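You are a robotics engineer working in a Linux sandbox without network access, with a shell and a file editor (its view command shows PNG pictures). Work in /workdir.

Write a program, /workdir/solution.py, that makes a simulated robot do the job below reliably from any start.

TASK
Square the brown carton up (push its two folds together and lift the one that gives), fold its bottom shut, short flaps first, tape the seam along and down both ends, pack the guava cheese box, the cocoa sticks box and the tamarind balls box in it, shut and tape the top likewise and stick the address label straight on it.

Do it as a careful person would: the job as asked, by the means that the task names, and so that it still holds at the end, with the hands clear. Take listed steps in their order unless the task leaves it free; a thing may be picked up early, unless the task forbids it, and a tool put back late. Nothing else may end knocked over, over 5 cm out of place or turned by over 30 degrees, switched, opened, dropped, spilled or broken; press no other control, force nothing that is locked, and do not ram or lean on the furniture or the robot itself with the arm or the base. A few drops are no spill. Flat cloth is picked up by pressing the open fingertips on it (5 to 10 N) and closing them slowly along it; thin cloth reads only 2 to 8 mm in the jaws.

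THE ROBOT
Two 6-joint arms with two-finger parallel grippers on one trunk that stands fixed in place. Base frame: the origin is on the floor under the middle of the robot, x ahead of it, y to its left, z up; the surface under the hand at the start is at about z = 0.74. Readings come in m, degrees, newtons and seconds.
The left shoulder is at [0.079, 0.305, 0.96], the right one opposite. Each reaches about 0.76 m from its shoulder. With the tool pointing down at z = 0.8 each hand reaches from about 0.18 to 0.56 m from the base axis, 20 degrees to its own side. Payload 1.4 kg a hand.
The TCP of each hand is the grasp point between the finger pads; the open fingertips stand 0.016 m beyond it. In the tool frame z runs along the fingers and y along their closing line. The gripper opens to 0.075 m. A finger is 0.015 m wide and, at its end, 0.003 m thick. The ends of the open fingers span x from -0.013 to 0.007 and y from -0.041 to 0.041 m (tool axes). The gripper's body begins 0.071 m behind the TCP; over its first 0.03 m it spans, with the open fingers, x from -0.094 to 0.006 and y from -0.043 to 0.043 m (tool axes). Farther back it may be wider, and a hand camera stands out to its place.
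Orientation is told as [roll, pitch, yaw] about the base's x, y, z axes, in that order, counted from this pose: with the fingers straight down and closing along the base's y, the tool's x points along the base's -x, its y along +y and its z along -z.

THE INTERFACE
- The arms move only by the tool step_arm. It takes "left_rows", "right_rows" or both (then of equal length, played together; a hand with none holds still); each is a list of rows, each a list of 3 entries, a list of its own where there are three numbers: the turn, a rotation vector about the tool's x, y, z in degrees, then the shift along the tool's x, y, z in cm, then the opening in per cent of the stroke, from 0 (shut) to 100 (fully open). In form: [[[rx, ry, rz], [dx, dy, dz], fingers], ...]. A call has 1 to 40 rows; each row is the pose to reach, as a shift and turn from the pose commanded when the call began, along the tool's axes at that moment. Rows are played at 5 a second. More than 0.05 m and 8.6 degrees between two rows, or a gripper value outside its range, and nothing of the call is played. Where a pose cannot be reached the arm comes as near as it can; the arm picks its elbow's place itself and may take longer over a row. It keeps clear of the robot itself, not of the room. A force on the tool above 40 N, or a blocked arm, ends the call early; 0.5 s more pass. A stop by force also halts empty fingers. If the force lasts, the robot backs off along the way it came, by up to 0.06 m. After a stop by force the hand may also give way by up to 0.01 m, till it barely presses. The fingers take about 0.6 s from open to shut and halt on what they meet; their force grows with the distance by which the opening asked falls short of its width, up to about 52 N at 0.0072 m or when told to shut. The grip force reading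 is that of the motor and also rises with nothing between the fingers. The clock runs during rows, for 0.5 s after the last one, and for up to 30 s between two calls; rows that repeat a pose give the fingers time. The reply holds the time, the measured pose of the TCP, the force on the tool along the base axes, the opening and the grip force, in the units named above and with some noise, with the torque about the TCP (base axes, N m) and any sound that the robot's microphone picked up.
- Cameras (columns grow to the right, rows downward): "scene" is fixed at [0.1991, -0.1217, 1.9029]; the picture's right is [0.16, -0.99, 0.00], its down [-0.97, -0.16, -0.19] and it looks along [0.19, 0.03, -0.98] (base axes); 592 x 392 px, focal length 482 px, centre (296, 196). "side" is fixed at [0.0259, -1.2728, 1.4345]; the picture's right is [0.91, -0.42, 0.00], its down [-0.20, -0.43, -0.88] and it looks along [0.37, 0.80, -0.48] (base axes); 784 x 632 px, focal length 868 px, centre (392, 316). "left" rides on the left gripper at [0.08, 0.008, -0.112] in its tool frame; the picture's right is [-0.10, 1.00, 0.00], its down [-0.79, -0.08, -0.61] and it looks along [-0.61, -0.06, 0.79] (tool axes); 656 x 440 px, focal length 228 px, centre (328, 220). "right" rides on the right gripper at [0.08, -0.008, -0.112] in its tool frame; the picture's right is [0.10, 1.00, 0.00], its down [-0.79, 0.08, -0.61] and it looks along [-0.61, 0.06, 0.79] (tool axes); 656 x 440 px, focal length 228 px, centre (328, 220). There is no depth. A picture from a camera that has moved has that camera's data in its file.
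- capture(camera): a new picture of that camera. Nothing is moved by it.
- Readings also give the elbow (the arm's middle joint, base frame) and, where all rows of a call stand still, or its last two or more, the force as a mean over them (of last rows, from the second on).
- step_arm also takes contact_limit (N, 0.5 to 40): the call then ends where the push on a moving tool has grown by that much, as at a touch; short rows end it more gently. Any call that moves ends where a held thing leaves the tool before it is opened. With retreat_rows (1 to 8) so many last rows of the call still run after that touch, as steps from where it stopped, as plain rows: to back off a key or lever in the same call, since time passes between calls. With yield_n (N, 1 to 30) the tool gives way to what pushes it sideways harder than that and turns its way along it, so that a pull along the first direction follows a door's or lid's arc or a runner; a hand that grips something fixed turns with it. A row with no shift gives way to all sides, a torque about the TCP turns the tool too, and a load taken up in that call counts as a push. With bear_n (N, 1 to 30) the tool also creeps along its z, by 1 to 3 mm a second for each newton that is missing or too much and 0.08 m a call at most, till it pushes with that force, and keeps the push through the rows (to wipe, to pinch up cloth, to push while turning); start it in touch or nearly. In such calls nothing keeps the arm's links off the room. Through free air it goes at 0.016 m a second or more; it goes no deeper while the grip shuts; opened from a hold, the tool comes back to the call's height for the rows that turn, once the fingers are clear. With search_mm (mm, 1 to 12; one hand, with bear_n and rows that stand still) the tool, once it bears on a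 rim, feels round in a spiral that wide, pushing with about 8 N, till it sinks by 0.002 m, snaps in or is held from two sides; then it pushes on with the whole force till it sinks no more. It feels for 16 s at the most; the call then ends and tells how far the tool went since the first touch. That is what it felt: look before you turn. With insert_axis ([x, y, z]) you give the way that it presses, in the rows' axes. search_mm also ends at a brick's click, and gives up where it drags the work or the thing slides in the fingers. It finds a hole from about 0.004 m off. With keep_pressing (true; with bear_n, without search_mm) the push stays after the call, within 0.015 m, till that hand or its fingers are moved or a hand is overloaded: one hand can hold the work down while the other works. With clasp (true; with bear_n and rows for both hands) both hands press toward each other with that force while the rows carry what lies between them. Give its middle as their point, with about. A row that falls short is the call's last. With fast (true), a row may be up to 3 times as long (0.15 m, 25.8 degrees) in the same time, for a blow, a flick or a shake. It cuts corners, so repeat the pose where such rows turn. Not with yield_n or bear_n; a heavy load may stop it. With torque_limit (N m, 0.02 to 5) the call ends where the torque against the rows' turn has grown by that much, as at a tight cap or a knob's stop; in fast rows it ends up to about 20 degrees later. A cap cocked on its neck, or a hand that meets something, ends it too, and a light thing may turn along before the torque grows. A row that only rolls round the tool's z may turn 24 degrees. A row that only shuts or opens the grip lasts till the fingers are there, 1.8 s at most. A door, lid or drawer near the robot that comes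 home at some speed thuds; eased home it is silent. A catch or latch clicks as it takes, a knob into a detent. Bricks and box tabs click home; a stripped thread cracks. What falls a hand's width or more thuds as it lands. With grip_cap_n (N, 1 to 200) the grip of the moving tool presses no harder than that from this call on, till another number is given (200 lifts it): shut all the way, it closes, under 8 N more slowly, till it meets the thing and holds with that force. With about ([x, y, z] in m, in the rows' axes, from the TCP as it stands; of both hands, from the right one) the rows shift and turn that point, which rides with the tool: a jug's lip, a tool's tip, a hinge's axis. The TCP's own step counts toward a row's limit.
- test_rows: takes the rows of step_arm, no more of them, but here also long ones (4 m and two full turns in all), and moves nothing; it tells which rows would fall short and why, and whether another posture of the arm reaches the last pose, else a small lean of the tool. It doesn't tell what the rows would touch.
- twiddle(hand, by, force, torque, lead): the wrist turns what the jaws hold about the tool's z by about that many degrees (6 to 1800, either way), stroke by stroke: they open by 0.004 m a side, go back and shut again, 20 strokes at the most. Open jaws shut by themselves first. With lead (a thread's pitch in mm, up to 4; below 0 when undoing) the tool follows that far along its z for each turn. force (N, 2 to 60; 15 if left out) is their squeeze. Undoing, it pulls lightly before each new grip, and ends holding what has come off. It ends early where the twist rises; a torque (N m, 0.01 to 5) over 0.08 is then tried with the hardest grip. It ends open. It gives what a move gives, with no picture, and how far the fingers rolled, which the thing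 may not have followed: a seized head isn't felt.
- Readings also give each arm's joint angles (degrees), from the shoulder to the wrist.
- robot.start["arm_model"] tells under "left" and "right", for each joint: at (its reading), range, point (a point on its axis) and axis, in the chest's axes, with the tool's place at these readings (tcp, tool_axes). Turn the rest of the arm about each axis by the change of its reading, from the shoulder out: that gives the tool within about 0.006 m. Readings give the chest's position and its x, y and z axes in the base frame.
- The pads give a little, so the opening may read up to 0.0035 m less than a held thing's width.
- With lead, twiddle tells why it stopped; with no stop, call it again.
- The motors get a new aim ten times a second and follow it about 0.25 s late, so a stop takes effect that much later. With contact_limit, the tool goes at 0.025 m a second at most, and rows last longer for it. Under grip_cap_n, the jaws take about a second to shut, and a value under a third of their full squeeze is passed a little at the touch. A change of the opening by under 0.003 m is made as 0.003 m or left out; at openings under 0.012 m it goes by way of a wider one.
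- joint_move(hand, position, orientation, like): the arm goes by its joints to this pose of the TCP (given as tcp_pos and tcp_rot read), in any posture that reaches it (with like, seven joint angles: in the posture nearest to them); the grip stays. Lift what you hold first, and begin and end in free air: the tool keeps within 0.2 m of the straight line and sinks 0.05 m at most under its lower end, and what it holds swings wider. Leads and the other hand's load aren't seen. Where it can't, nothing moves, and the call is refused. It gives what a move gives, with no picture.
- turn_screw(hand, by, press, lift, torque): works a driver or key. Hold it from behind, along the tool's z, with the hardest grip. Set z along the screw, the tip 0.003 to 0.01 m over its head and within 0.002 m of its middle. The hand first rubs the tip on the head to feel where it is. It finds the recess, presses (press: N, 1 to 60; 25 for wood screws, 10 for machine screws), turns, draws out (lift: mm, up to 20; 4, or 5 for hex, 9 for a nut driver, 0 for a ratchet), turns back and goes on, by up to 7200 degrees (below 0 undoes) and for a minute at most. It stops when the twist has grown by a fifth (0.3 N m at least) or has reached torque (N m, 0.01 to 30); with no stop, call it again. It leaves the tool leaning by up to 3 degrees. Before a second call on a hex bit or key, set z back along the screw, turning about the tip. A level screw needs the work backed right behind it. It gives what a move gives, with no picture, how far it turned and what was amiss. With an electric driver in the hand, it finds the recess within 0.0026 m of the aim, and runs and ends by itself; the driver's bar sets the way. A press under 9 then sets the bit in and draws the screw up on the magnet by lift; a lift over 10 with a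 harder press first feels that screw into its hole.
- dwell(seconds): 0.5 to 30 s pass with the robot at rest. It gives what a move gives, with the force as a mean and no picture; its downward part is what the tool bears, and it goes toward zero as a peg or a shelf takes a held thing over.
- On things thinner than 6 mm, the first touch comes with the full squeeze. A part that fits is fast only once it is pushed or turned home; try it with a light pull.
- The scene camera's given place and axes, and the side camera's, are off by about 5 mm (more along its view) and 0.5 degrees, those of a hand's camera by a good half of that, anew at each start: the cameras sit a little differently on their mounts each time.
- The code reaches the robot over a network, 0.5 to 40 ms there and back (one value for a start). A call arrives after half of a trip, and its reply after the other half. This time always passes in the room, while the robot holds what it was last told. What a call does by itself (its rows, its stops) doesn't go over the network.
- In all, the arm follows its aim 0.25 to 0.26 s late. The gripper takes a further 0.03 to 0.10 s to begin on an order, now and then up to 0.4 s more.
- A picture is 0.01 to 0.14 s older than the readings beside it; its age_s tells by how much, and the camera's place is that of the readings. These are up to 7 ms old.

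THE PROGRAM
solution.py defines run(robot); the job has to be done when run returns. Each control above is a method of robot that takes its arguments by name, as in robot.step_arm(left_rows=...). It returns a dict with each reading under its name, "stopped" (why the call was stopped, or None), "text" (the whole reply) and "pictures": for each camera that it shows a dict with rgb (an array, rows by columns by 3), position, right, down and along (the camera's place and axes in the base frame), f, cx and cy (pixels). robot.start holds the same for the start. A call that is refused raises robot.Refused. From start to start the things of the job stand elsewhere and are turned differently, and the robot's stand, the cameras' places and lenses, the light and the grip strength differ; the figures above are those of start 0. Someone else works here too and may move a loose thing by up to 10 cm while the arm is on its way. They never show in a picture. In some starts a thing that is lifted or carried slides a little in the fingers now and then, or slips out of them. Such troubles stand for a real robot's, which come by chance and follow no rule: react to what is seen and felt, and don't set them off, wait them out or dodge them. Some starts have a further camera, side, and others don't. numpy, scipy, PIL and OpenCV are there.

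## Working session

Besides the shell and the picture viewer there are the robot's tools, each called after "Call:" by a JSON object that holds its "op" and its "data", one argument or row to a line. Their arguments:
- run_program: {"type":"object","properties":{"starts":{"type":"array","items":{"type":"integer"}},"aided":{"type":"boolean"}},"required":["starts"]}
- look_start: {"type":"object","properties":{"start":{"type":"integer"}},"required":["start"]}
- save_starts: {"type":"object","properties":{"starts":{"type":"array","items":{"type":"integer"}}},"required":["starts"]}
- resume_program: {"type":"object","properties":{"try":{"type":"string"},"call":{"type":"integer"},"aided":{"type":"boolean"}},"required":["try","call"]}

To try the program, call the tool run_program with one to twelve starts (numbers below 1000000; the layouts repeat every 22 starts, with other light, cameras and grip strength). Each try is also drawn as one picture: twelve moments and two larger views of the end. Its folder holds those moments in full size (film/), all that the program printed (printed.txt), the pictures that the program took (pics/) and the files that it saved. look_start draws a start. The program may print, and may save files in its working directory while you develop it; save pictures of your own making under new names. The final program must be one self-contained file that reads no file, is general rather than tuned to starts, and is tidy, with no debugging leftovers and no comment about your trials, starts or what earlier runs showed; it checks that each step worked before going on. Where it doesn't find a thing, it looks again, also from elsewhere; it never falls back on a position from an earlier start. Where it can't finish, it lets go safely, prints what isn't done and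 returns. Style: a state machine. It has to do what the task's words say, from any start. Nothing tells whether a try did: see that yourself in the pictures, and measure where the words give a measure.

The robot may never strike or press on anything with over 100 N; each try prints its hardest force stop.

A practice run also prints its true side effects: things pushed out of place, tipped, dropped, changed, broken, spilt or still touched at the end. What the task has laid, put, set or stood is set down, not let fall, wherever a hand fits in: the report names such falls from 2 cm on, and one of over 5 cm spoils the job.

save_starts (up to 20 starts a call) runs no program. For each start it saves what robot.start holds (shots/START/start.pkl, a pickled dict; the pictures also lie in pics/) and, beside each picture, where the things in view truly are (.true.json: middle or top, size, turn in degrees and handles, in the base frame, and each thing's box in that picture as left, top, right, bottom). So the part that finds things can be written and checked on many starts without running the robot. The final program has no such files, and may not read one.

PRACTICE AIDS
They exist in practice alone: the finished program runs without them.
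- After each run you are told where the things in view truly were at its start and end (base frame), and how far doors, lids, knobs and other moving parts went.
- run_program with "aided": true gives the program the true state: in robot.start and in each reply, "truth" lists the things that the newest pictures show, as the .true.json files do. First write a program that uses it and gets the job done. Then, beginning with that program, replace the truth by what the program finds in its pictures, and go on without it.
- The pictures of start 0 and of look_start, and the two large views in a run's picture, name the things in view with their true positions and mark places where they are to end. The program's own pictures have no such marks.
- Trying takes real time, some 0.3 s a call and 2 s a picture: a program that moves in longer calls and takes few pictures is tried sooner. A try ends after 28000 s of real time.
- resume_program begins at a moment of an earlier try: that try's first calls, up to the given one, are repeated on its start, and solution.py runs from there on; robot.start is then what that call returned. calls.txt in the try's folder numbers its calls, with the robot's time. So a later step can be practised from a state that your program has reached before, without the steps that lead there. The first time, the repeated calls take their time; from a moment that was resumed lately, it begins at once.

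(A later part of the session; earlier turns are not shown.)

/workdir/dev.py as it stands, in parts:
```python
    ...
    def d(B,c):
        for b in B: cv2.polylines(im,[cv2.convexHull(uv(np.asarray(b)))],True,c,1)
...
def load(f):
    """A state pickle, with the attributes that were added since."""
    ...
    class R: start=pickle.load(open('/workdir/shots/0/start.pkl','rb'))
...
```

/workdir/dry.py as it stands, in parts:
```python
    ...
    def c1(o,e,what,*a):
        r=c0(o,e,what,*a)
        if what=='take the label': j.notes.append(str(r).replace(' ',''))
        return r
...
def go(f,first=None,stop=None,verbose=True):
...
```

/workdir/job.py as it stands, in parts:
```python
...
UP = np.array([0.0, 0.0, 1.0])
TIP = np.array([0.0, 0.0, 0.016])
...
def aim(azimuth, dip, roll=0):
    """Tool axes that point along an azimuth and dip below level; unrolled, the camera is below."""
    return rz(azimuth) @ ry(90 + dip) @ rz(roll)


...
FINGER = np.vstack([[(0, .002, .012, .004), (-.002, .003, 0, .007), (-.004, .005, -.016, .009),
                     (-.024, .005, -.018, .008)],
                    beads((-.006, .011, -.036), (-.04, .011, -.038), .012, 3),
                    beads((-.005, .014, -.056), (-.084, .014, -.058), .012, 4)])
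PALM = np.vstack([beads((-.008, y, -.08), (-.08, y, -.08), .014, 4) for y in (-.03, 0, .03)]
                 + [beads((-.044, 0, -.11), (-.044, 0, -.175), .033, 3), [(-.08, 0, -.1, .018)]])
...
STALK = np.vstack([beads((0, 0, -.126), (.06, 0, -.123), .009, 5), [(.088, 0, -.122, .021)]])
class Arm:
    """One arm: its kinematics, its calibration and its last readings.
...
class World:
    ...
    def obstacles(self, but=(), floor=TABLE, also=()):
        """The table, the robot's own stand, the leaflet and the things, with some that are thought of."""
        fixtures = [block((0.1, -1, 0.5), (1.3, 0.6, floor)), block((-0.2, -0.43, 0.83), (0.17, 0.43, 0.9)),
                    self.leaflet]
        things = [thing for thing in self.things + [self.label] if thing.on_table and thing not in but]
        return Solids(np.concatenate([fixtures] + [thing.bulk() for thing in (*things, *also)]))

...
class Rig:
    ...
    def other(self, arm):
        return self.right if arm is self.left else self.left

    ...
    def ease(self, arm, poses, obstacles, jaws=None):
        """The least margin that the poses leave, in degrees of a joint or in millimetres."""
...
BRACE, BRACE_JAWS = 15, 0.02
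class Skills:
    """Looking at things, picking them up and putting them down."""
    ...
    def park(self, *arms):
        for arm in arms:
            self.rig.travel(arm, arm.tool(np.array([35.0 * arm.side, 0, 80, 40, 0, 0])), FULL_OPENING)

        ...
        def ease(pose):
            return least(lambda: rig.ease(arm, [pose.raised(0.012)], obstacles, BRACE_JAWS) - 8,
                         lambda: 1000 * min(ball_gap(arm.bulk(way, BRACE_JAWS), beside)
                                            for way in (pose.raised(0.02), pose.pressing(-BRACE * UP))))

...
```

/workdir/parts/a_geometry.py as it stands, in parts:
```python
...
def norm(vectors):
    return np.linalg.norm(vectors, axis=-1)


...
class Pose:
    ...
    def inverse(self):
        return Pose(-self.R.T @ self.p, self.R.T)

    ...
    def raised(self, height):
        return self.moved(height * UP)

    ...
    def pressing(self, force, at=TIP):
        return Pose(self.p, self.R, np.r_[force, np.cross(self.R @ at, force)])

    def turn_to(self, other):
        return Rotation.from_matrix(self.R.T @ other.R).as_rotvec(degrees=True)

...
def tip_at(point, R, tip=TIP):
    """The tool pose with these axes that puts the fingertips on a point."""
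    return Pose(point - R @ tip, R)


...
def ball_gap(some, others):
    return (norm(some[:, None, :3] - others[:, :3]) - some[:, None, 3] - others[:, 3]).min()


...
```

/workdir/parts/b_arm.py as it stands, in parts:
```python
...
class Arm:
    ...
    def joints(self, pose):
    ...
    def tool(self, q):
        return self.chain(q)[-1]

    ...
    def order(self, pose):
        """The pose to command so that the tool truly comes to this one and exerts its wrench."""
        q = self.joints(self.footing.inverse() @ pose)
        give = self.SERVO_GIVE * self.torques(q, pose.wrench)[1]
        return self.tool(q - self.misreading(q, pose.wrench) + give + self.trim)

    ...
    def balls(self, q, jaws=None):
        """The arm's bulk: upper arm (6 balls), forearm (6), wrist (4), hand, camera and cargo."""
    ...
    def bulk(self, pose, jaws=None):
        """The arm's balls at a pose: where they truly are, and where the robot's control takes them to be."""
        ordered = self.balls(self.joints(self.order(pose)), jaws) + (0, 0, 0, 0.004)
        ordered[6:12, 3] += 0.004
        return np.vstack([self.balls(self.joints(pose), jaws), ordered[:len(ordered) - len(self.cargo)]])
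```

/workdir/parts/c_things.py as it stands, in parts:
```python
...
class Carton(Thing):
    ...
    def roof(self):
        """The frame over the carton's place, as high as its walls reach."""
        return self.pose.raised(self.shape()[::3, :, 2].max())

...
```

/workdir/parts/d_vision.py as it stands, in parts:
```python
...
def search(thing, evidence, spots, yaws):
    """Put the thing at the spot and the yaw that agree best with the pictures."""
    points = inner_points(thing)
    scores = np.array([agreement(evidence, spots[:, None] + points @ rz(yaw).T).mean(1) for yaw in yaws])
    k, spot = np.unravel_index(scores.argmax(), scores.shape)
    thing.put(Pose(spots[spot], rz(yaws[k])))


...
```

Call:
{"op": "run_program", "data": {
  "starts": [102,105,109,110],
  "aided": true
}}

```text
start 102: the program ran to its end; ended at 1398 s after 909 calls; force stops 0; side effects: none; picture: runs/147_start102/film.png
truly, at the start (base frame, m): brown carton middle [0.297, -0.304, 0.742], turned 4.0 degrees; guava cheese box middle [0.352, 0.073, 0.756], turned 157.0 degrees; brown carton inside top [0.3, -0.349, 0.813], turned 4.0 degrees; cocoa sticks box middle [0.397, -0.093, 0.758], turned 106.0 degrees; tamarind balls box middle [0.266, -0.063, 0.759], turned -131.0 degrees; address label middle [0.539, -0.002, 0.815], turned -53.0 degrees; brown carton left wall middle [0.262, -0.307, 0.748], turned to 2.0 degrees (shut 90.0, open 0.0); brown carton left top flap middle [0.256, -0.224, 0.748], turned to 0.0 degrees (shut 90.0, open 0.0); brown carton front top flap middle [0.291, -0.218, 0.742], turned to 0.0 degrees (shut 90.0, open 0.0); brown carton left bottom flap middle [0.267, -0.389, 0.748], turned to 0.0 degrees (shut 90.0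, open 0.0); brown carton front bottom flap middle [0.303, -0.39, 0.742], turned to 0.0 degrees (shut 90.0, open 0.0); brown carton back wall middle [0.436, -0.295, 0.751], turned to 178.0 degrees (shut 90.0, open 0.0); brown carton back top flap middle [0.43, -0.209, 0.751], turned to 0.0 degrees (shut 90.0, open 0.0); brown carton back bottom flap middle [0.442, -0.381, 0.751], turned to 0.0 degrees (shut 90.0, open 0.0); brown carton right top flap middle [0.466, -0.21, 0.744], turned to -0.0 degrees (shut 90.0, open 0.0); brown carton right bottom flap middle [0.477, -0.375, 0.744], turned to -0.0 degrees (shut 90.0, open 0.0)
truly, at the end (base frame, m): brown carton middle [0.342, -0.316, 0.792], turned 90.0 degrees; brown carton inside top [0.414, -0.317, 0.748], turned 90.0 degrees; address label middle [0.38, -0.312, 0.845], turned -179.0 degrees; brown carton left top flap middle [0.414, -0.388, 0.839], turned to 90.0 degrees (shut 90.0, open 0.0); brown carton left wall middle [0.414, -0.423, 0.792], turned to 89.8 degrees (shut 90.0, open 0.0); red tape gun middle [0.42, -0.592, 0.769], turned 24.0 degrees; brown carton back top flap middle [0.45, -0.316, 0.843], turned to 90.2 degrees (shut 90.0, open 0.0); brown carton front top flap middle [0.378, -0.316, 0.843], turned to 90.3 degrees (shut 90.0, open 0.0); brown carton back wall middle [0.486, -0.317, 0.792], turned to 90.2 degrees (shut 90.0, open 0.0); brown carton right top flap middle [0.415, -0.245, 0.839], turned to 90.0 degrees (shut 90.0, open 0.0)
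truly, parts that move: brown carton left wall turns from 90 (shut) to 0 (open) degrees: 2 at the start, 2 to 135 on the way, 89.8 at the end; brown carton left top flap turns from 90 (shut) to 0 (open) degrees: 0 at the start, 0 to 99.9 on the way, 90 at the end; brown carton front top flap turns from 90 (shut) to 0 (open) degrees: 0 at the start, -2.9 to 90.4 on the way, 90.3 at the end; brown carton left bottom flap turns from 90 (shut) to 0 (open) degrees: 0 at the start, 0 to 94.6 on the way, 89.7 at the end; brown carton front bottom flap turns from 90 (shut) to 0 (open) degrees: 0 at the start, 0 to 90.4 on the way, 90 at the end; brown carton back wall turns from 90 (shut) to 0 (open) degrees: 178 at the start, 45 to 178 on the way, 90.2 at the end; brown carton back top flap turns from 90 (shut) to 0 (open) degrees: 0 at the start, -2.5 to 90.3 on the way, 90.2 at the end; brown carton back bottom flap turns from 90 (shut) to 0 (open) degrees: 0 at the start, -2.3 to 90.3 on the way, 90 at the end

start 105: the program ran to its end; ended at 1287 s after 837 calls; force stops 0; side effects: none; picture: runs/147_start105/film.png
truly, at the start (base frame, m): guava cheese box middle [0.254, 0.234, 0.756], turned -88.0 degrees; brown carton inside top [0.349, -0.131, 0.813], turned -64.0 degrees; cocoa sticks box middle [0.453, 0.109, 0.758], turned -4.0 degrees; tamarind balls box middle [0.217, 0.085, 0.759], turned 129.0 degrees; address label middle [0.396, 0.215, 0.815], turned -75.0 degrees; brown carton left bottom flap middle [0.3, -0.116, 0.748], turned to 0.0 degrees (shut 90.0, open 0.0); brown carton front bottom flap middle [0.311, -0.149, 0.742], turned to 0.0 degrees (shut 90.0, open 0.0); brown carton left wall middle [0.374, -0.08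, 0.748], turned to 2.0 degrees (shut 90.0, open 0.0); brown carton left top flap middle [0.448, -0.044, 0.748], turned to 0.0 degrees (shut 90.0, open 0.0); brown carton back bottom flap middle [0.372, -0.275, 0.751], turned to 0.0 degrees (shut 90.0, open 0.0); brown carton front top flap middle [0.467, -0.074, 0.742], turned to 0.0 degrees (shut 90.0, open 0.0); brown carton back wall middle [0.45, -0.237, 0.751], turned to 178.0 degrees (shut 90.0, open 0.0); brown carton right bottom flap middle [0.391, -0.305, 0.744], turned to -0.0 degrees (shut 90.0, open 0.0); brown carton right wall middle [0.465, -0.269, 0.744], turned to 2.0 degrees (shut 90.0, open 0.0); brown carton back top flap middle [0.528, -0.2, 0.751], turned to 0.0 degrees (shut 90.0, open 0.0); brown carton right top flap middle [0.539, -0.233, 0.744], turned to -0.0 degrees (shut 90.0, open 0.0)
truly, at the end (base frame, m): brown carton middle [0.347, -0.112, 0.792], turned 92.0 degrees; guava cheese box middle [0.408, -0.107, 0.759], turned 2.0 degrees; brown carton inside top [0.419, -0.109, 0.748], turned 92.0 degrees; cocoa sticks box middle [0.414, -0.049, 0.765], turned 4.0 degrees; tamarind balls box middle [0.4, -0.167, 0.766], turned 180.0 degrees; address label middle [0.38, -0.101, 0.845], turned -175.0 degrees; red tape gun middle [0.298, -0.494, 0.769], turned 5.0 degrees
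truly, parts that move: brown carton left bottom flap turns from 90 (shut) to 0 (open) degrees: 0 at the start, 0 to 94.9 on the way, 89.7 at the end; brown carton front bottom flap turns from 90 (shut) to 0 (open) degrees: 0 at the start, 0 to 90.3 on the way, 90 at the end; brown carton left wall turns from 90 (shut) to 0 (open) degrees: 2 at the start, 2 to 135 on the way, 89.7 at the end; brown carton left top flap turns from 90 (shut) to 0 (open) degrees: 0 at the start, 0 to 97.5 on the way, 89.9 at the end; brown carton back bottom flap turns from 90 (shut) to 0 (open) degrees: 0 at the start, -3.4 to 90.3 on the way, 90 at the end; brown carton front top flap turns from 90 (shut) to 0 (open) degrees: 0 at the start, -9.3 to 90.3 on the way, 90.3 at the end; brown carton back wall turns from 90 (shut) to 0 (open) degrees: 178 at the start, 45 to 178 on the way, 90.3 at the end; brown carton right bottom flap turns from 90 (shut) to 0 (open) degrees: -0 at the start, -0 to 95 on the way, 89.7 at the end

start 109: the program ran to its end; ended at 685 s after 460 calls; force stops 0; side effects: none; picture: runs/147_start109/film.png
truly, at the start (base frame, m): brown carton middle [0.459, -0.255, 0.742], turned -124.0 degrees; guava cheese box middle [0.38, 0.028, 0.756], turned 83.0 degrees; brown carton inside top [0.423, -0.23, 0.813], turned -124.0 degrees; cocoa sticks box middle [0.522, -0.036, 0.758], turned 163.0 degrees; tamarind balls box middle [0.335, 0.164, 0.759], turned -99.0 degrees; address label middle [0.487, 0.126, 0.815], turned -76.0 degrees; brown carton front bottom flap middle [0.388, -0.207, 0.742], turned to 0.0 degrees (shut 90.0, open 0.0); brown carton left bottom flap middle [0.411, -0.18, 0.748], turned to 0.0 degrees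 (shut 90.0, open 0.0); brown carton back bottom flap middle [0.309, -0.322, 0.751], turned to 0.0 degrees (shut 90.0, open 0.0); brown carton right bottom flap middle [0.292, -0.353, 0.744], turned to -0.0 degrees (shut 90.0, open 0.0); brown carton left wall middle [0.479, -0.226, 0.748], turned to 2.0 degrees (shut 90.0, open 0.0); brown carton back wall middle [0.38, -0.371, 0.751], turned to 178.0 degrees (shut 90.0, open 0.0); brown carton right wall middle [0.36, -0.4, 0.744], turned to 2.0 degrees (shut 90.0, open 0.0); brown carton left top flap middle [0.547, -0.273, 0.748], turned to 0.0 degrees (shut 90.0, open 0.0); brown carton front top flap middle [0.531, -0.304, 0.742], turned to 0.0 degrees (shut 90.0, open 0.0); brown carton back top flap middle [0.451, -0.42, 0.751], turned to 0.0 degrees (shut 90.0, open 0.0)
truly, at the end (base frame, m): brown carton middle [0.36, -0.06, 0.861], turned -81.0 degrees; guava cheese box middle [0.396, 0.259, 0.756], turned -180.0 degrees; brown carton inside top [0.431, -0.049, 0.906], turned -81.0 degrees; cocoa sticks box middle [0.537, 0.28, 0.758], turned -180.0 degrees; tamarind balls box middle [0.335, 0.164, 0.759], turned -99.0 degrees; address label middle [0.487, 0.126, 0.815], turned -76.0 degrees; red tape gun middle [0.446, -0.414, 0.769], turned 120.0 degrees
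truly, parts that move: brown carton front bottom flap turns from 90 (shut) to 0 (open) degrees: 0 at the start, 0 to 90.4 on the way, 90.3 at the end; brown carton left bottom flap turns from 90 (shut) to 0 (open) degrees: 0 at the start, 0 to 96.7 on the way, 90 at the end; brown carton back bottom flap turns from 90 (shut) to 0 (open) degrees: 0 at the start, -3 to 90.3 on the way, 90.3 at the end; brown carton right bottom flap turns from 90 (shut) to 0 (open) degrees: -0 at the start, -0 to 101.1 on the way, 90 at the end; brown carton left wall turns from 90 (shut) to 0 (open) degrees: 2 at the start, 2 to 135 on the way, 89.8 at the end; brown carton back wall turns from 90 (shut) to 0 (open) degrees: 178 at the start, 45 to 178 on the way, 90.2 at the end; brown carton right wall turns from 90 (shut) to 0 (open) degrees: 2 at the start, 2 to 135 on the way, 89.8 at the end; brown carton left top flap turns from 90 (shut) to 0 (open) degrees: 0 at the start, 0 to 0 on the way, 0 at the end

start 110: the program ran to its end; ended at 450 s after 341 calls; force stops 0; side effects: none; picture: runs/147_start110/film.png
truly, at the start (base frame, m): brown carton middle [0.417, -0.239, 0.742], turned -63.0 degrees; guava cheese box middle [0.467, -0.026, 0.756], turned -93.0 degrees; brown carton inside top [0.377, -0.259, 0.813], turned -63.0 degrees; cocoa sticks box middle [0.634, -0.163, 0.758], turned -8.0 degrees; tamarind balls box middle [0.324, -0.055, 0.759], turned 12.0 degrees; address label middle [0.603, 0.012, 0.815], turned -104.0 degrees; brown carton left bottom flap middle [0.327, -0.246, 0.748], turned to 0.0 degrees (shut 90.0, open 0.0); brown carton front bottom flap middle [0.34, -0.279, 0.742], turned to 0.0 degrees (shut 90.0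, open 0.0); brown carton left wall middle [0.401, -0.208, 0.748], turned to 2.0 degrees (shut 90.0, open 0.0); brown carton back bottom flap middle [0.404, -0.403, 0.751], turned to 0.0 degrees (shut 90.0, open 0.0); brown carton left top flap middle [0.474, -0.17, 0.748], turned to 0.0 degrees (shut 90.0, open 0.0); brown carton front top flap middle [0.493, -0.199, 0.742], turned to 0.0 degrees (shut 90.0, open 0.0); brown carton back wall middle [0.481, -0.363, 0.751], turned to 178.0 degrees (shut 90.0, open 0.0); brown carton right bottom flap middle [0.424, -0.432, 0.744], turned to -0.0 degrees (shut 90.0, open 0.0); brown carton right wall middle [0.497, -0.394, 0.744], turned to 2.0 degrees (shut 90.0, open 0.0); brown carton back top flap middle [0.558, -0.323, 0.751], turned to 0.0 degrees (shut 90.0, open 0.0)
truly, at the end (base frame, m): brown carton middle [0.417, -0.239, 0.742], turned -63.0 degrees; guava cheese box middle [0.454, 0.135, 0.756], turned -121.0 degrees; brown carton inside top [0.377, -0.259, 0.813], turned -63.0 degrees; cocoa sticks box middle [0.641, -0.212, 0.758], turned -11.0 degrees; tamarind balls box middle [0.332, 0.135, 0.759], turned 30.0 degrees; address label middle [0.603, 0.012, 0.815], turned -104.0 degrees; red tape gun middle [0.486, -0.579, 0.769], turned 32.0 degrees; brown carton right bottom flap middle [0.424, -0.432, 0.744], turned to -0.0 degrees (shut 90.0, open 0.0); brown carton back bottom flap middle [0.404, -0.403, 0.751], turned to 0.0 degrees (shut 90.0, open 0.0)
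truly, parts that move: brown carton left bottom flap turns from 90 (shut) to 0 (open) degrees: 0 at the start, 0 to 0 on the way, 0 at the end; brown carton front bottom flap turns from 90 (shut) to 0 (open) degrees: 0 at the start, 0 to 0 on the way, 0 at the end; brown carton left wall turns from 90 (shut) to 0 (open) degrees: 2 at the start, 2 to 2 on the way, 2 at the end; brown carton back bottom flap turns from 90 (shut) to 0 (open) degrees: 0 at the start, 0 to 0 on the way, 0 at the end; brown carton left top flap turns from 90 (shut) to 0 (open) degrees: 0 at the start, 0 to 0 on the way, 0 at the end; brown carton front top flap turns from 90 (shut) to 0 (open) degrees: 0 at the start, 0 to 0 on the way, 0 at the end; brown carton back wall turns from 90 (shut) to 0 (open) degrees: 178 at the start, 178 to 178 on the way, 178 at the end; brown carton right bottom flap turns from 90 (shut) to 0 (open) degrees: -0 at the start, -0 to -0 on the way, -0 at the end
```

```bash
cd /workdir; sed -n '/tape the bottom/,$p' runs/147_start109/log.txt | cut -c1-230; echo; grep -v "^  \[.*\] \(brown\|guava\|cocoa\|tamar\|roll\)\|shape\|swing" runs/147_start102/log.txt | cut -c1-200 | tail -42; sed -n '/lay the label/,$p' runs/147_start105/log.txt | cut -c1-200
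```

```text
[256] t=424 tape the bottom
  [260] tape   0.82 [ 0.477 -0.59 ] 30.0 | [ 0.488 -0.589 29.   ]
   [270] stopped in row 26 (right hand): the held thing left the tool; the commanded pose is now the measured one
   TROUBLE: the right hand has lost what it held ['tape:2287', 'travel:1136', 'move:1094', 'stepwise:71', 'move_together:1089', 'play:1069']
  [274] peek trouble mid [ 0.43  -0.05   0.862] yaw -81.0 wall 89.5 botLFRB 87 50 86 42 top nan 1 nan -0 l err [ 0. -1.  0.] r err [ 0. -0.  2.]
While trying to tape the bottom: the right hand has lost what it held.
[278] t=457 tape the bottom
  [280] tape   0.73 [ 0.543 -0.333] 120.1 | [  0.552  -0.331 119.   ]
  [284] tape   0.69 [ 0.546 -0.331] 121.9 | [  0.552  -0.331 119.   ]
  [293] tape   0.67 [ 0.445 -0.426] 121.7 | [  0.451  -0.425 119.   ]
   again: the tape gun has been dragged into the open
[293] t=480 tape the bottom
  [297] tape   0.75 [ 0.444 -0.427] 120.5 | [  0.451  -0.425 119.   ]
  [311] brown  0.91 [ 0.423 -0.049] -81.2 | mid [ 0.43  -0.05   0.862] yaw -81.0 wall 89.5 botLFRB 87 50 86 42 top nan 1 nan -0
   again: the brown carton has moved
[321] t=528 tape the bottom
  [323] tape   0.70 [ 0.441 -0.425] 119.6 | [  0.452  -0.426 120.   ]
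  [327] tape   0.77 [ 0.444 -0.428] 120.1 | [  0.452  -0.426 120.   ]
  [341] brown  0.88 [ 0.423 -0.049] -81.3 | mid [ 0.43  -0.05   0.861] yaw -81.0 wall 89.5 botLFRB 87 50 86 42 top nan nan 1 nan
  [358] roll [ 0. -0.  0.] 3 of 2 seat -1 0.5
  [379] roll [ 0. -0.  1.] 9 of 8 seat -1 0.4
  [405] roll [ 0. -0.  2.] 15 of 14 seat 0 1.0
  [420] roll [ 0. -1.  2.] 18 of 17 seat -1 0.9
   [425]  heard: snap
[425] t=659 put the tape gun down
  [433] tape   0.73 [ 0.438 -0.417] 120.1 | [  0.446  -0.414 120.   ]
[433] t=672 lay the carton on its end
   TROUBLE: there is no way to carry the carton ['lay_on_end:2162', 'tumble:2120', 'carry:2085']
  [438] peek trouble mid [ 0.431 -0.049  0.862] yaw -81.0 wall nan botLFRB nan 90 90 90 top nan -1 1 2 l err [ 3.  0. -1.] r err [-3.  3. -6.]
While trying to lay the carton on its end: there is no way to carry the carton.
[440] t=680 lay the carton on its end
   TROUBLE: there is no way to carry the carton ['lay_on_end:2162', 'tumble:2120', 'carry:2085']
  [445] peek trouble mid None yaw -81.0 wall nan botLFRB nan nan nan nan top nan nan nan nan l err [ 3.  0. -1.] r err [-0.  0. -0.]
While trying to lay the carton on its end: there is no way to carry the carton.
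[445] t=680 lay the carton on its end
   TROUBLE: there is no way to carry the carton ['lay_on_end:2162', 'tumble:2120', 'carry:2085']
  [450] peek trouble mid None yaw -81.0 wall nan botLFRB nan nan nan nan top nan nan nan nan l err [ 3.  0. -1.] r err [-0.  0. -0.]
While trying to lay the carton on its end: there is no way to carry the carton.
[450] t=680 lay the carton on its end
   TROUBLE: there is no way to carry the carton ['lay_on_end:2162', 'tumble:2120', 'carry:2085']
  [455] peek trouble mid None yaw -81.0 wall nan botLFRB nan nan nan nan top nan nan nan nan l err [ 3.  0. -1.] r err [-0.  0. -0.]
While trying to lay the carton on its end: there is no way to carry the carton.
[455] t=680 lay the carton on its end
   TROUBLE: there is no way to carry the carton ['lay_on_end:2162', 'tumble:2120', 'carry:2085']
  [460] peek trouble mid None yaw -81.0 wall nan botLFRB nan nan nan nan top nan nan nan nan l err [ 3.  0. -1.] r err [-0.  0. -0.]
[460] t=680 end, real 1051 cpu 104

[238] t=376 fold the bottom shut
[290] t=457 tape the bottom
  [294] tape   0.80 [ 0.429 -0.65 ] 24.6 | [ 0.426 -0.651 25.   ]
   [392]  heard: snap
[392] t=585 put the tape gun down
  [400] tape   0.74 [ 0.428 -0.652] 23.9 | [ 0.426 -0.652 24.   ]
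[400] t=598 lay the carton on its end
[441] t=705 stand it on its bottom
[461] t=739 pack the first box
[484] t=771 pack the second box
[509] t=805 pack the third box
   again: the cocoa sticks box has been brought within reach
[530] t=828 pack the third box
[554] t=866 fold the top shut
[606] t=948 tape the top
  [610] tape   0.79 [ 0.429 -0.652] 23.8 | [ 0.426 -0.652 24.   ]
   [692]  left hand out of reach, approached as far as the arm can: row 10 (row 10: the arm would meet the other arm; short by 0.007 m and 1.0 degrees)
   REFUSED step_arm row 1 steps farther than a row can; nothing moved
   TROUBLE: step_arm was refused: row 1 steps farther than a row can; nothing moved ['tape:2302', 'brace:1406', 'move:1094', 'stepwise:71', 'move_together:1089', 'play:1061', 'call:1036']
  [696] peek trouble mid [ 0.417 -0.178  0.792] yaw 90.0 wall 89.8 botLFRB 90 90 nan 90 top 90 90 90 90 l err [0. 0. 0.] r err [-0. -0.  2.]
While trying to tape the top: step_arm was refused: row 1 steps farther than a row can; nothing moved.
   [704]  heard: snap
[712] t=1094 tape the top
  [714] tape   0.73 [ 0.44  -0.653] 24.8 | [ 0.435 -0.653 25.   ]
  [718] tape   0.79 [ 0.437 -0.653] 24.2 | [ 0.435 -0.653 25.   ]
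   [816]  heard: snap
[816] t=1226 put the tape gun back
  [824] tape   0.77 [ 0.45  -0.653] 25.5 | [ 0.448 -0.653 26.   ]
  [827] tape   0.55 [ 0.451 -0.652] 25.8 | [ 0.448 -0.653 26.   ]
  [829] eye tape  9 mm -3 deg gone 0.00
  [840] tape   0.58 [ 0.426 -0.589] 24.3 | [ 0.42  -0.592 24.   ]
   again: the tape gun has been moved back
[840] t=1263 put the tape gun back
[840] t=1263 lay the label on
  [845] label  0.71 [0.579 0.024] 36.8 | 
   again: the carton has been dragged aside
[858] t=1296 lay the label on
  [863] label  0.71 [0.579 0.023] 36.7 | 
  [867] label  0.68 [0.579 0.025] 37.3 | 
[889] t=1344 press the label down
Done.
[908] t=1398 end, real 2246 cpu 206
[787] t=1186 lay the label on
  [792] label  0.78 [0.445 0.226] 14.6 | 
  [796] label  0.89 [0.444 0.227] 14.8 | 
  [808] brown  0.90 [ 0.425 -0.111] -88.3 | mid [ 0.419 -0.109  0.792] yaw 92.0 wall 89.7 botLFRB nan 90 90 90 top 90 90 90 90
[818] t=1233 press the label down
  [824] brown  0.85 [ 0.426 -0.11 ] -87.7 | mid [ 0.419 -0.109  0.792] yaw 92.0 wall 89.7 botLFRB 90 90 nan 90 top 90 90 90 90
Done.
[837] t=1287 end, real 1944 cpu 123
```

```bash
cd /workdir; grep -h "meet the other\|meet itself\|would meet" runs/1[2-4]*/log.txt | grep -v "TROUBLE\|While" | cut -c1-190 | tail -12; grep -l "would meet" runs/1[2-4]*/log.txt | tr '\n' ' '; sed -n '686,697p' runs/147_start102/calls.txt | tr '\n' ';'; cat > _t.py <<'E'
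import dry
from dev import *
pb=Skills.plan_brace
def f(s,arm,carton,others,*a,**k):
    pose,e=pb(s,arm,carton,others,*a,**k)
    if len(others)==3:
        o=s.rig.other(arm); print('brace',carton.x[:3],'e',round(e,1),'tip',carton.roof.inverse()@(pose@TIP),'dir',pose.R[:,2],'q',arm.joints(pose).round(),o.joints(others[0]).round())
        for P in (pose.raised(.02),pose.pressing(-8*UP),pose.pressing(-15*UP)):
            A=arm.balls(arm.joints(arm.order(P)),BRACE_JAWS); B=o.balls(o.joints(o.order(others[0])))[:-len(o.cargo)]
            D=norm(A[:,None,:3]-B[:,:3])-A[:,3:]-B[:,3]; i,k=np.unravel_index(D.argmin(),D.shape); print('   ordered gap',round(D.min()*1e3),i,k,len(A),' wrist-wrist',round(1e3*D[:16,:16].min()))
    return pose,e
Skills.plan_brace=f
dry.go(sys.argv[1],None,sys.argv[2],False)
E
python3 _t.py runs/147_start102/st/606.pkl 'put the tape gun back' | cut -c1-200; python3 _t.py runs/147_start102/st/290.pkl 'put the tape gun down' | cut -c1-200;  python3 _t.py runs/144_start73/st/738.pkl 'put the tape gun back' | cut -c1-200; python3 -c "
from dev import *
print(len(PALM),len(FINGER),len(STALK))"
```

```text
   [754]  right hand out of reach, approached as far as the arm can: row 3 (row 3: the arm would meet the robot's body; short by 0.006 m and 1.0 degrees)
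   [755]  right hand out of reach, approached as far as the arm can: row 1 (row 1: the arm would meet the robot's body; short by 0.011 m and 4.0 degrees)
   [916]  right hand out of reach, approached as far as the arm can: row 2 (row 2: the arm would meet the robot's body; short by 0.004 m and 0.0 degrees)
   [917]  right hand out of reach, approached as far as the arm can: row 3 (row 3: the arm would meet the robot's body; short by 0.005 m and 1.0 degrees)
   [918]  right hand out of reach, approached as far as the arm can: row 1 (row 1: the arm would meet the robot's body; short by 0.011 m and 5.0 degrees)
   [926]  heard: snap right hand out of reach, approached as far as the arm can: row 12 (row 12: the arm would meet the other arm; short by 0.01 m and 0.0 degrees)
   [1052]  left hand out of reach, approached as far as the arm can: row 8 (row 8: the arm would meet the other arm; short by 0.004 m and 1.0 degrees)
   [1053]  left hand out of reach, approached as far as the arm can: row 1 (row 1: the arm would meet the other arm; short by 0.03 m and 6.0 degrees)
   [1159]  left hand out of reach, approached as far as the arm can: row 11 (row 11: the arm would meet the other arm; short by 0.004 m and 1.0 degrees)
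   [1161]  right hand out of reach, approached as far as the arm can: row 2 (row 2: the arm would meet the other arm; short by 0.004 m and 0.0 degrees)
   [1162]  right hand out of reach, approached as far as the arm can: row 1 (row 1: the arm would meet the other arm; short by 0.013 m and 2.0 degrees)
   [692]  left hand out of reach, approached as far as the arm can: row 10 (row 10: the arm would meet the other arm; short by 0.007 m and 1.0 degrees)
runs/136_start33/log.txt runs/147_start102/log.txt 686 1037.6 s step_arm;687 1037.7 s capture;688 1039.1 s step_arm;689 1041.7 s step_arm;690 1049.1 s step_arm;691 1052.6 s step_arm;692 1055.2 s step_arm;693 1055.2 s capture;694 1055.4 s capture;695 1055.5 s capture;696 1055.5 s capture;697 1056.7 s step_arm;brace [  0.422  -0.18  -89.983] e 2.3 tip [-0.01 -0.03  0.  ] dir [ 0.    -0.669 -0.743] q [-48.  51.  65.  30. -27.  14.] [ 67.  63.  84. -57. -67. -81.]
   ordered gap 28 8 7 60  wrist-wrist 28
   ordered gap 21 8 7 60  wrist-wrist 21
   ordered gap 18 59 59 60  wrist-wrist 20
06 0.42,-0.18,-90 0.39,-0.26,-109 116s
brace [  0.415  -0.184 -86.315] e 2.1 tip [-0.07 -0.03  0.  ] dir [ 0.407 -0.235 -0.883] q [-53.  40.  64.  49.  11. -41.] [ 69.  49.  94. -53. -66. -81.]
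   ordered gap 21 4 15 60  wrist-wrist 21
   ordered gap 18 4 15 60  wrist-wrist 18
   ordered gap 15 4 15 60  wrist-wrist 15
90 0.42,-0.18,-90 0.39,-0.26,-109 115s
brace [  0.424  -0.114 -86.638] e 12.4 tip [-0.01 -0.03  0.  ] dir [ 0.395 -0.395 -0.829] q [-50.  37.  88.  21.   3. -24.] [ 71.  72.  64. -46. -68. -81.]
   ordered gap 39 2 15 60  wrist-wrist 39
   ordered gap 35 2 15 60  wrist-wrist 35
   ordered gap 34 9 7 60  wrist-wrist 34
38 0.43,-0.11,-90 0.40,-0.21,-109 115s   ('roll:1703', 'r ball11 x0.2') -11.8   ('roll:1711', 'r ball11 x0.2') -11.8   ('tape:2305', 'r ball11 x0.2') -12.8   ('unbrace:1410', 'r ball11 x0.2') -12.8   
16 11 6
```

```bash
cd /workdir; cat > _t.py <<'E'
import dry
from dev import *
pb=Skills.plan_brace
def f(s,arm,carton,others,*a,**k):
    if len(others)!=3: return pb(s,arm,carton,others,*a,**k)
    o=s.rig.other(arm); O=s.world.obstacles([s.carton],also=[carton]); r=np.random.default_rng(0); res=[]
    beside=np.vstack([o.bulk(p) for p in others]); t=time.time(); p0,e0=pb(s,arm,carton,others,*a,**k); print('now',e0,time.time()-t)
    for _ in range(15000):
        x,y,az,dip,roll=r.uniform((-0.09,-0.055,-125,25,-120),(0.09,0.055,10,90,120))
        pose=tip_at(carton.roof@(x,y,0),aim(az,dip,roll)); e=s.rig.ease(arm,[pose.raised(0.012)],O,BRACE_JAWS)
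        if e<2: continue
        q=arm.joints(arm.order(pose.pressing(-BRACE*UP))); sl=min((q-arm.LOW).min(),(arm.HIGH-q).min())
        if sl<1: continue
        g=1000*min(ball_gap(arm.bulk(w,BRACE_JAWS),beside) for w in (pose.raised(0.02),pose.pressing(-BRACE*UP)))
        res.append((g,e,sl,x*100,y*100,az,dip,roll))
    res=np.array(sorted(res)[::-1]); print(len(res)); print(res[:10].round()); sys.exit()
Skills.plan_brace=f
dry.go(sys.argv[1],None,sys.argv[2],False)
E
export OMP_NUM_THREADS=1 OPENBLAS_NUM_THREADS=1; python3 _t.py runs/147_start102/st/606.pkl 'put the tape gun back' > tmp/o1 & python3 _t.py runs/147_start102/st/290.pkl 'put the tape gun down' > tmp/o2; wait; cat tmp/o1 tmp/o2; SKIP=1 W=50 ./D 'make room'
```

```text
now 2.322486619313946 4.584348201751709
4122
[[   8.    9.   12.   -4.   -5. -122.   52.   34.]
 [   7.    8.   18.   -4.   -4. -124.   49.   22.]
 [   6.   10.   13.   -7.   -1.  -99.   67.   56.]
 [   4.   10.   46.   -1.   -4.  -79.   53.  -58.]
 [   3.   14.   34.   -8.   -5.  -54.   72.  -47.]
 [   3.    9.   30.    0.    3.  -69.   49.  -29.]
 [   3.   11.   34.   -1.    1.  -60.   56.  -50.]
 [   2.    8.   32.    1.    2.  -64.   54.  -70.]
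 [   2.    9.   30.   -3.   -2. -114.   46.   15.]
 [   2.    4.   30.    4.   -2. -113.   28.   40.]]
now 2.114249861243367 3.6716830730438232
3221
[[   3.   14.   31.   -9.   -4.  -70.   64.    9.]
 [   3.    6.   12.   -0.   -2.  -94.   50.   71.]
 [   2.   11.   22.   -3.   -3.  -97.   55.   56.]
 [   2.   13.   29.   -7.   -4.  -42.   67.  -39.]
 [  -0.    7.   36.   -2.    2.  -74.   51.   64.]
 [  -0.   12.   43.   -4.   -5.  -58.   57.  -58.]
 [  -0.    8.   11.   -7.   -2. -107.   59.   51.]
 [  -1.   13.   27.   -9.   -5.  -34.   68.  -26.]
 [  -3.   11.   18.   -7.   -1.  -72.   71.   81.]
 [  -3.   13.   33.   -2.   -5.  -56.   62.  -71.]]
00 0.43,-0.11,-90 0.39,-0.24,-109 0s   lay out the
01 0.43,-0.11,-90 0.40,-0.15,-105 0s
02 0.43,-0.11,-90 0.43,-0.10,-93 0s
03 0.43,-0.11,-90 0.43,-0.11,-93 0s
04 0.43,-0.11,-90 0.41,-0.16,-105 0s
05 0.43,-0.11,-90 0.43,-0.15,-105 0s
06 0.43,-0.11,-90 0.42,-0.16,-101 0s
07 0.43,-0.11,-90 0.40,-0.20,-109 0s
08 0.43,-0.11,-90 0.43,-0.11,-93 0s
09 0.43,-0.11,-90 0.43,-0.13,-97 0s
10 0.43,-0.11,-90 0.43,-0.13,-97 0s
11 0.43,-0.13,-90 0.39,-0.24,-109 0s   lay out the
12 0.43,-0.11,-90 0.43,-0.11,-93 0s
13 0.43,-0.11,-90 0.43,-0.13,-97 0s
14 0.42,-0.18,-90 0.39,-0.26,-109 0s
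15 0.43,-0.11,-90 0.43,-0.19,-105 0s
16 0.43,-0.11,-90 0.41,-0.16,-105 0s
17 0.43,-0.11,-90 0.43,-0.11,-93 0s
18 0.43,-0.11,-90 0.38,-0.25,-109 0s   lay out the
19 0.43,-0.11,-90 0.41,-0.18,-105 0s
20 0.43,-0.11,-90 0.42,-0.15,-105 0s
21 0.43,-0.11,-90 0.43,-0.18,-101 0s
```

```bash
cd /workdir; cat > _t.py <<'E'
import dry
from dev import *
pb=Skills.plan_brace
def f(s,arm,carton,others,*a,**k):
    if len(others)!=3: return pb(s,arm,carton,others,*a,**k)
    o=s.rig.other(arm); O=s.world.obstacles([s.carton],also=[carton]); r=np.random.default_rng(0); res=[]
    p0=pb(s,arm,carton,others,*a,**k)[0]; bs=[o.bulk(p) for p in others]
    while len(res)<200:
        x,y,az,dip,roll=r.uniform((-0.09,-0.055,-125,25,-120),(0.09,0.055,10,90,120))
        pose=tip_at(carton.roof@(x,y,0),aim(az,dip,roll)) if len(res)>2 else p0; n=len(res)%3
        if s.rig.ease(arm,[pose.raised(0.012)],O,BRACE_JAWS)<2: continue
        P=pose.pressing(-BRACE*UP); q=arm.joints(arm.order(P))
        if min((q-arm.LOW).min(),(arm.HIGH-q).min())<2: continue
        if -25<1000*ball_gap(arm.bulk(P,BRACE_JAWS),bs[n])<25: res.append((q,o.joints(o.order(others[n]))))
    pickle.dump(res,open(sys.argv[2],'wb')); sys.exit()
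Skills.plan_brace=f
dry.go(sys.argv[1],None,None,False)
E
export OMP_NUM_THREADS=1 OPENBLAS_NUM_THREADS=1; python3 _t.py runs/147_start102/st/606.pkl tmp/c1.pkl & python3 _t.py runs/147_start102/st/290.pkl tmp/c2.pkl; wait
cat > exp.py <<'E'
from dev import *
def run(j,log,save):
    rig=j.rig; j.park(*rig.arms); out=[]
    for ql,qr in pickle.load(open('/workdir/tmp/c1.pkl','rb'))+pickle.load(open('/workdir/tmp/c2.pkl','rb')):
        rows={}
        for a,q,sh,jaws in((j.left,ql,[0]*6+list(np.linspace(0,1,9)[1:]),27),(j.right,qr,list(np.linspace(0,1,7)[1:])+[1]*8,26)):
            q0=a.joints(a.sent); rows[a.name+'_rows']=[[a.sent.turn_to(P).tolist(),(100*(a.sent.inverse()@P.p)).tolist(),jaws] for P in (a.tool(q0+(q-q0)*np.r_[s**2 if a is j.left else s,[min(1,1.4*s)]*5]) for s in sh)]
        try: t=rig.robot.r.test_rows(**rows); t=t['text']
        except Exception as e: t='ERR '+str(e)
        out.append((ql,qr,t))
        if len(out)<6: log(t)
    pickle.dump(out,open('tests.pkl','wb'))
E
echo '{"exp":1}' > cfg.json
```

```text
(no output)
```

Call:
{"op": "run_program", "data": {
  "starts": [102],
  "aided": true
}}

```text
start 102: the program ran to its end; ended at 15 s after 404 calls; force stops 0; side effects: none; picture: runs/148_start102/film.png
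truly, at the start (base frame, m): brown carton middle [0.297, -0.304, 0.742], turned 4.0 degrees; guava cheese box middle [0.352, 0.073, 0.756], turned 157.0 degrees; brown carton inside top [0.3, -0.349, 0.813], turned 4.0 degrees; cocoa sticks box middle [0.397, -0.093, 0.758], turned 106.0 degrees; tamarind balls box middle [0.266, -0.063, 0.759], turned -131.0 degrees; address label middle [0.539, -0.002, 0.815], turned -53.0 degrees; brown carton left wall middle [0.262, -0.307, 0.748], turned to 2.0 degrees (shut 90.0, open 0.0); brown carton left top flap middle [0.256, -0.224, 0.748], turned to 0.0 degrees (shut 90.0, open 0.0); brown carton front top flap middle [0.291, -0.218, 0.742], turned to 0.0 degrees (shut 90.0, open 0.0); brown carton left bottom flap middle [0.267, -0.389, 0.748], turned to 0.0 degrees (shut 90.0, open 0.0); brown carton front bottom flap middle [0.303, -0.39, 0.742], turned to 0.0 degrees (shut 90.0, open 0.0); brown carton back wall middle [0.436, -0.295, 0.751], turned to 178.0 degrees (shut 90.0, open 0.0); brown carton back top flap middle [0.43, -0.209, 0.751], turned to 0.0 degrees (shut 90.0, open 0.0); brown carton back bottom flap middle [0.442, -0.381, 0.751], turned to 0.0 degrees (shut 90.0, open 0.0); brown carton right top flap middle [0.466, -0.21, 0.744], turned to -0.0 degrees (shut 90.0, open 0.0); brown carton right bottom flap middle [0.477, -0.375, 0.744], turned to -0.0 degrees (shut 90.0, open 0.0)
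truly, at the end (base frame, m): brown carton middle [0.297, -0.304, 0.742], turned 4.0 degrees; guava cheese box middle [0.352, 0.073, 0.756], turned 157.0 degrees; brown carton inside top [0.3, -0.349, 0.813], turned 4.0 degrees; cocoa sticks box middle [0.397, -0.093, 0.758], turned 106.0 degrees; tamarind balls box middle [0.266, -0.063, 0.759], turned -131.0 degrees; address label middle [0.539, -0.002, 0.815], turned -53.0 degrees; red tape gun middle [0.425, -0.589, 0.769], turned 24.0 degrees
truly, parts that move: brown carton left wall turns from 90 (shut) to 0 (open) degrees: 2 at the start, 2 to 2 on the way, 2 at the end; brown carton left top flap turns from 90 (shut) to 0 (open) degrees: 0 at the start, 0 to 0 on the way, 0 at the end; brown carton front top flap turns from 90 (shut) to 0 (open) degrees: 0 at the start, 0 to 0 on the way, 0 at the end; brown carton left bottom flap turns from 90 (shut) to 0 (open) degrees: 0 at the start, 0 to 0 on the way, 0 at the end; brown carton front bottom flap turns from 90 (shut) to 0 (open) degrees: 0 at the start, 0 to 0 on the way, 0 at the end; brown carton back wall turns from 90 (shut) to 0 (open) degrees: 178 at the start, 178 to 178 on the way, 178 at the end; brown carton back top flap turns from 90 (shut) to 0 (open) degrees: 0 at the start, 0 to 0 on the way, 0 at the end; brown carton back bottom flap turns from 90 (shut) to 0 (open) degrees: 0 at the start, 0 to 0 on the way, 0 at the end
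```

```bash
cd /workdir; cut -c1-500 runs/148_start102/log.txt | head -14; cat > _t.py <<'E'
from dev import *
out=pickle.load(open('runs/148_start102/tests.pkl','rb')); L,R=Arm('left'),Arm('right')
grp=lambda i:'upper' if i<6 else 'hump' if i<8 else 'fore' if i<12 else 'wrist' if i<14 else 'motor' if i<16 else 'palm' if i<32 else 'finger' if i<54 else 'stalk' if i<59 else 'cam'
res=collections.defaultdict(list)
for ql,qr,t in out:
    A,B=L.balls(ql,.02),R.balls(qr,.02); D=norm(A[:,None,:3]-B[:,:3])-A[:,3:]-B[:,3]; i,k=np.unravel_index(D.argmin(),D.shape)
    bad=bool(re.search(r'row 14[^;)]*other arm|rows[^:]*14[^;)]*other arm',t)) ; anyb='other arm' in t
    res[grp(i),grp(k)].append((round(D.min()*1e3),anyb))
for k,v in res.items(): print(k,'bad',sorted(g for g,b in v if b)[-8:],'ok',sorted(g for g,b in v if not b)[:8],len(v))
E
python3 _t.py
```

```text
left hand would fall short: row 14 (row 14: the arm would meet the other arm; short by 0.011 m and 1.0 degrees; another posture of the arm reaches the last pose)
every row is in reach
every row is in reach
left hand would fall short: row 14 (row 14: the arm would meet the other arm; short by 0.013 m and 2.0 degrees; another posture of the arm reaches the last pose)
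left hand would fall short: row 14 (row 14: the arm would meet the other arm; short by 0.038 m and 4.0 degrees; another posture of the arm reaches the last pose)
('cam', 'cam') bad [-4, 1, 1, 1, 6, 14, 18, 25] ok [-17, -15, -14, -12, -10, -8, -6, -3] 37
('fore', 'hump') bad [10, 11, 13, 13, 16, 16, 17, 33] ok [-8, 2, 3, 3, 4, 6, 6, 7] 81
('upper', 'motor') bad [21, 21, 22, 22, 22, 23, 30, 34] ok [0, 1, 1, 1, 2, 2, 2, 2] 136
('fore', 'fore') bad [14, 15, 15, 18, 20, 20, 24, 24] ok [-9, -7, -6, -6, -5, -5, -5, -3] 108
('upper', 'fore') bad [4, 10, 10, 17, 18, 22, 24, 25] ok [] 15
('finger', 'cam') bad [] ok [34, 36] 2
('cam', 'finger') bad [-4] ok [-6, -3, 10, 23, 23, 27, 29, 31] 9
('palm', 'cam') bad [-9, -8] ok [] 2
('hump', 'hump') bad [4] ok [] 1
('stalk', 'cam') bad [-5, 0, 8, 8] ok [] 4
('cam', 'stalk') bad [] ok [-5, 4, 17] 3
('cam', 'palm') bad [] ok [7] 1
('fore', 'motor') bad [-7] ok [] 1
```

```bash
cd /workdir; cat > _t.py <<'E'
from dev import *
out=pickle.load(open('runs/148_start102/tests.pkl','rb'))
c=collections.Counter(re.sub(r'short by [\d.]+ m and [\d.]+ degrees','S',t) for _,_,t in out)
for k,v in c.most_common(14): print(v,repr(k[:330]))
E
python3 _t.py
```

```text
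203 'every row is in reach'
121 'left hand would fall short: row 14 (row 14: the arm would meet the other arm; S; another posture of the arm reaches the last pose)'
70 'left hand would fall short: row 13, 14 (row 13: the arm would meet the other arm; S; another posture of the arm reaches the last pose)'
6 'left hand would fall short: row 13 (row 13: the arm would meet the other arm; S; another posture of the arm reaches the last pose)'
```

```bash
cd /workdir; cat > exp.py <<'E'
from dev import *
def run(j,log,save):
    rig=j.rig; j.park(*rig.arms); out=[]
    for ql,qr in (pickle.load(open('/workdir/tmp/c1.pkl','rb'))+pickle.load(open('/workdir/tmp/c2.pkl','rb')))[::3]:
        ts=[]
        for n in (1,6):
            rows={}
            for a,q,sh,jaws in((j.left,ql,[0]*6+list(np.linspace(0,1,n+1)[1:])+[1],27),(j.right,qr,list(np.linspace(0,1,7)[1:])+[1]*(n+1),26)):
                q0=a.joints(a.sent); rows[a.name+'_rows']=[[a.sent.turn_to(P).tolist(),(100*(a.sent.inverse()@P.p)).tolist(),jaws] for P in (a.tool(q0+(q-q0)*s) for s in sh)]
            try: t=rig.robot.r.test_rows(**rows)['text']
            except Exception as e: t='ERR '+str(e)
            ts.append(t)
        out.append(ts)
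    pickle.dump(out,open('tests.pkl','wb'))
E

```

```text
(no output)
```

Call:
{"op": "run_program", "data": {
  "starts": [102],
  "aided": true
}}

```text
start 102: the program ran to its end; ended at 11 s after 272 calls; force stops 0; side effects: none; picture: runs/149_start102/film.png
truly, at the start (base frame, m): brown carton middle [0.297, -0.304, 0.742], turned 4.0 degrees; guava cheese box middle [0.352, 0.073, 0.756], turned 157.0 degrees; brown carton inside top [0.3, -0.349, 0.813], turned 4.0 degrees; cocoa sticks box middle [0.397, -0.093, 0.758], turned 106.0 degrees; tamarind balls box middle [0.266, -0.063, 0.759], turned -131.0 degrees; address label middle [0.539, -0.002, 0.815], turned -53.0 degrees; brown carton left wall middle [0.262, -0.307, 0.748], turned to 2.0 degrees (shut 90.0, open 0.0); brown carton left top flap middle [0.256, -0.224, 0.748], turned to 0.0 degrees (shut 90.0, open 0.0); brown carton front top flap middle [0.291, -0.218, 0.742], turned to 0.0 degrees (shut 90.0, open 0.0); brown carton left bottom flap middle [0.267, -0.389, 0.748], turned to 0.0 degrees (shut 90.0, open 0.0); brown carton front bottom flap middle [0.303, -0.39, 0.742], turned to 0.0 degrees (shut 90.0, open 0.0); brown carton back wall middle [0.436, -0.295, 0.751], turned to 178.0 degrees (shut 90.0, open 0.0); brown carton back top flap middle [0.43, -0.209, 0.751], turned to 0.0 degrees (shut 90.0, open 0.0); brown carton back bottom flap middle [0.442, -0.381, 0.751], turned to 0.0 degrees (shut 90.0, open 0.0); brown carton right top flap middle [0.466, -0.21, 0.744], turned to -0.0 degrees (shut 90.0, open 0.0); brown carton right bottom flap middle [0.477, -0.375, 0.744], turned to -0.0 degrees (shut 90.0, open 0.0)
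truly, at the end (base frame, m): brown carton middle [0.297, -0.304, 0.742], turned 4.0 degrees; guava cheese box middle [0.352, 0.073, 0.756], turned 157.0 degrees; brown carton inside top [0.3, -0.349, 0.813], turned 4.0 degrees; cocoa sticks box middle [0.397, -0.093, 0.758], turned 106.0 degrees; tamarind balls box middle [0.266, -0.063, 0.759], turned -131.0 degrees; address label middle [0.539, -0.002, 0.815], turned -53.0 degrees; red tape gun middle [0.425, -0.589, 0.769], turned 24.0 degrees
truly, parts that move: brown carton left wall turns from 90 (shut) to 0 (open) degrees: 2 at the start, 2 to 2 on the way, 2 at the end; brown carton left top flap turns from 90 (shut) to 0 (open) degrees: 0 at the start, 0 to 0 on the way, 0 at the end; brown carton front top flap turns from 90 (shut) to 0 (open) degrees: 0 at the start, 0 to 0 on the way, 0 at the end; brown carton left bottom flap turns from 90 (shut) to 0 (open) degrees: 0 at the start, 0 to 0 on the way, 0 at the end; brown carton front bottom flap turns from 90 (shut) to 0 (open) degrees: 0 at the start, 0 to 0 on the way, 0 at the end; brown carton back wall turns from 90 (shut) to 0 (open) degrees: 178 at the start, 178 to 178 on the way, 178 at the end; brown carton back top flap turns from 90 (shut) to 0 (open) degrees: 0 at the start, 0 to 0 on the way, 0 at the end; brown carton back bottom flap turns from 90 (shut) to 0 (open) degrees: 0 at the start, 0 to 0 on the way, 0 at the end
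```

```bash
cd /workdir; cat > _t.py <<'E'
from dev import *
ref=pickle.load(open('runs/148_start102/tests.pkl','rb'))[::3]; out=pickle.load(open('runs/149_start102/tests.pkl','rb'))
for n in (0,1):
  c=collections.Counter(('14' in r[2].split('(')[0],re.sub(r'short by [\d.]+ m and [\d.]+ degrees','S',t[n])[:130]) for r,t in zip(ref,out))
  for k,v in c.most_common(14): print(n,v,k)
E
python3 _t.py
```

```text
0 61 (True, 'left hand would fall short: row 7, 8 (row 7: the arm would meet the other arm; S; another posture of the arm reaches the last pose')
0 36 (False, 'left hand would fall short: row 7, 8 (row 7: the arm would meet the other arm; S; another posture of the arm reaches the last pose')
0 26 (False, 'every row is in reach')
0 5 (True, 'every row is in reach')
0 3 (True, 'left hand would fall short: row 7, 8 (row 7: joint 4 at its end (1 is at the shoulder); S; another posture of the arm reaches the ')
0 2 (True, 'left hand would fall short: row 7 (row 7: the arm would meet the other arm; S; another posture of the arm reaches the last pose)')
0 1 (True, 'left hand would fall short: row 8 (row 8: the arm would meet the other arm; S; another posture of the arm reaches the last pose)')
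1 62 (False, 'every row is in reach')
1 56 (True, 'left hand would fall short: row 12, 13 (row 12: the arm would meet the other arm; S; another posture of the arm reaches the last p')
1 14 (True, 'every row is in reach')
1 1 (True, 'left hand would fall short: row 12 (row 12: the arm would meet the other arm; S; another posture of the arm reaches the last pose)')
1 1 (True, 'left hand would fall short: row 11, 12, 13 (row 11: the arm would meet the other arm; S; another posture of the arm reaches the la')
```

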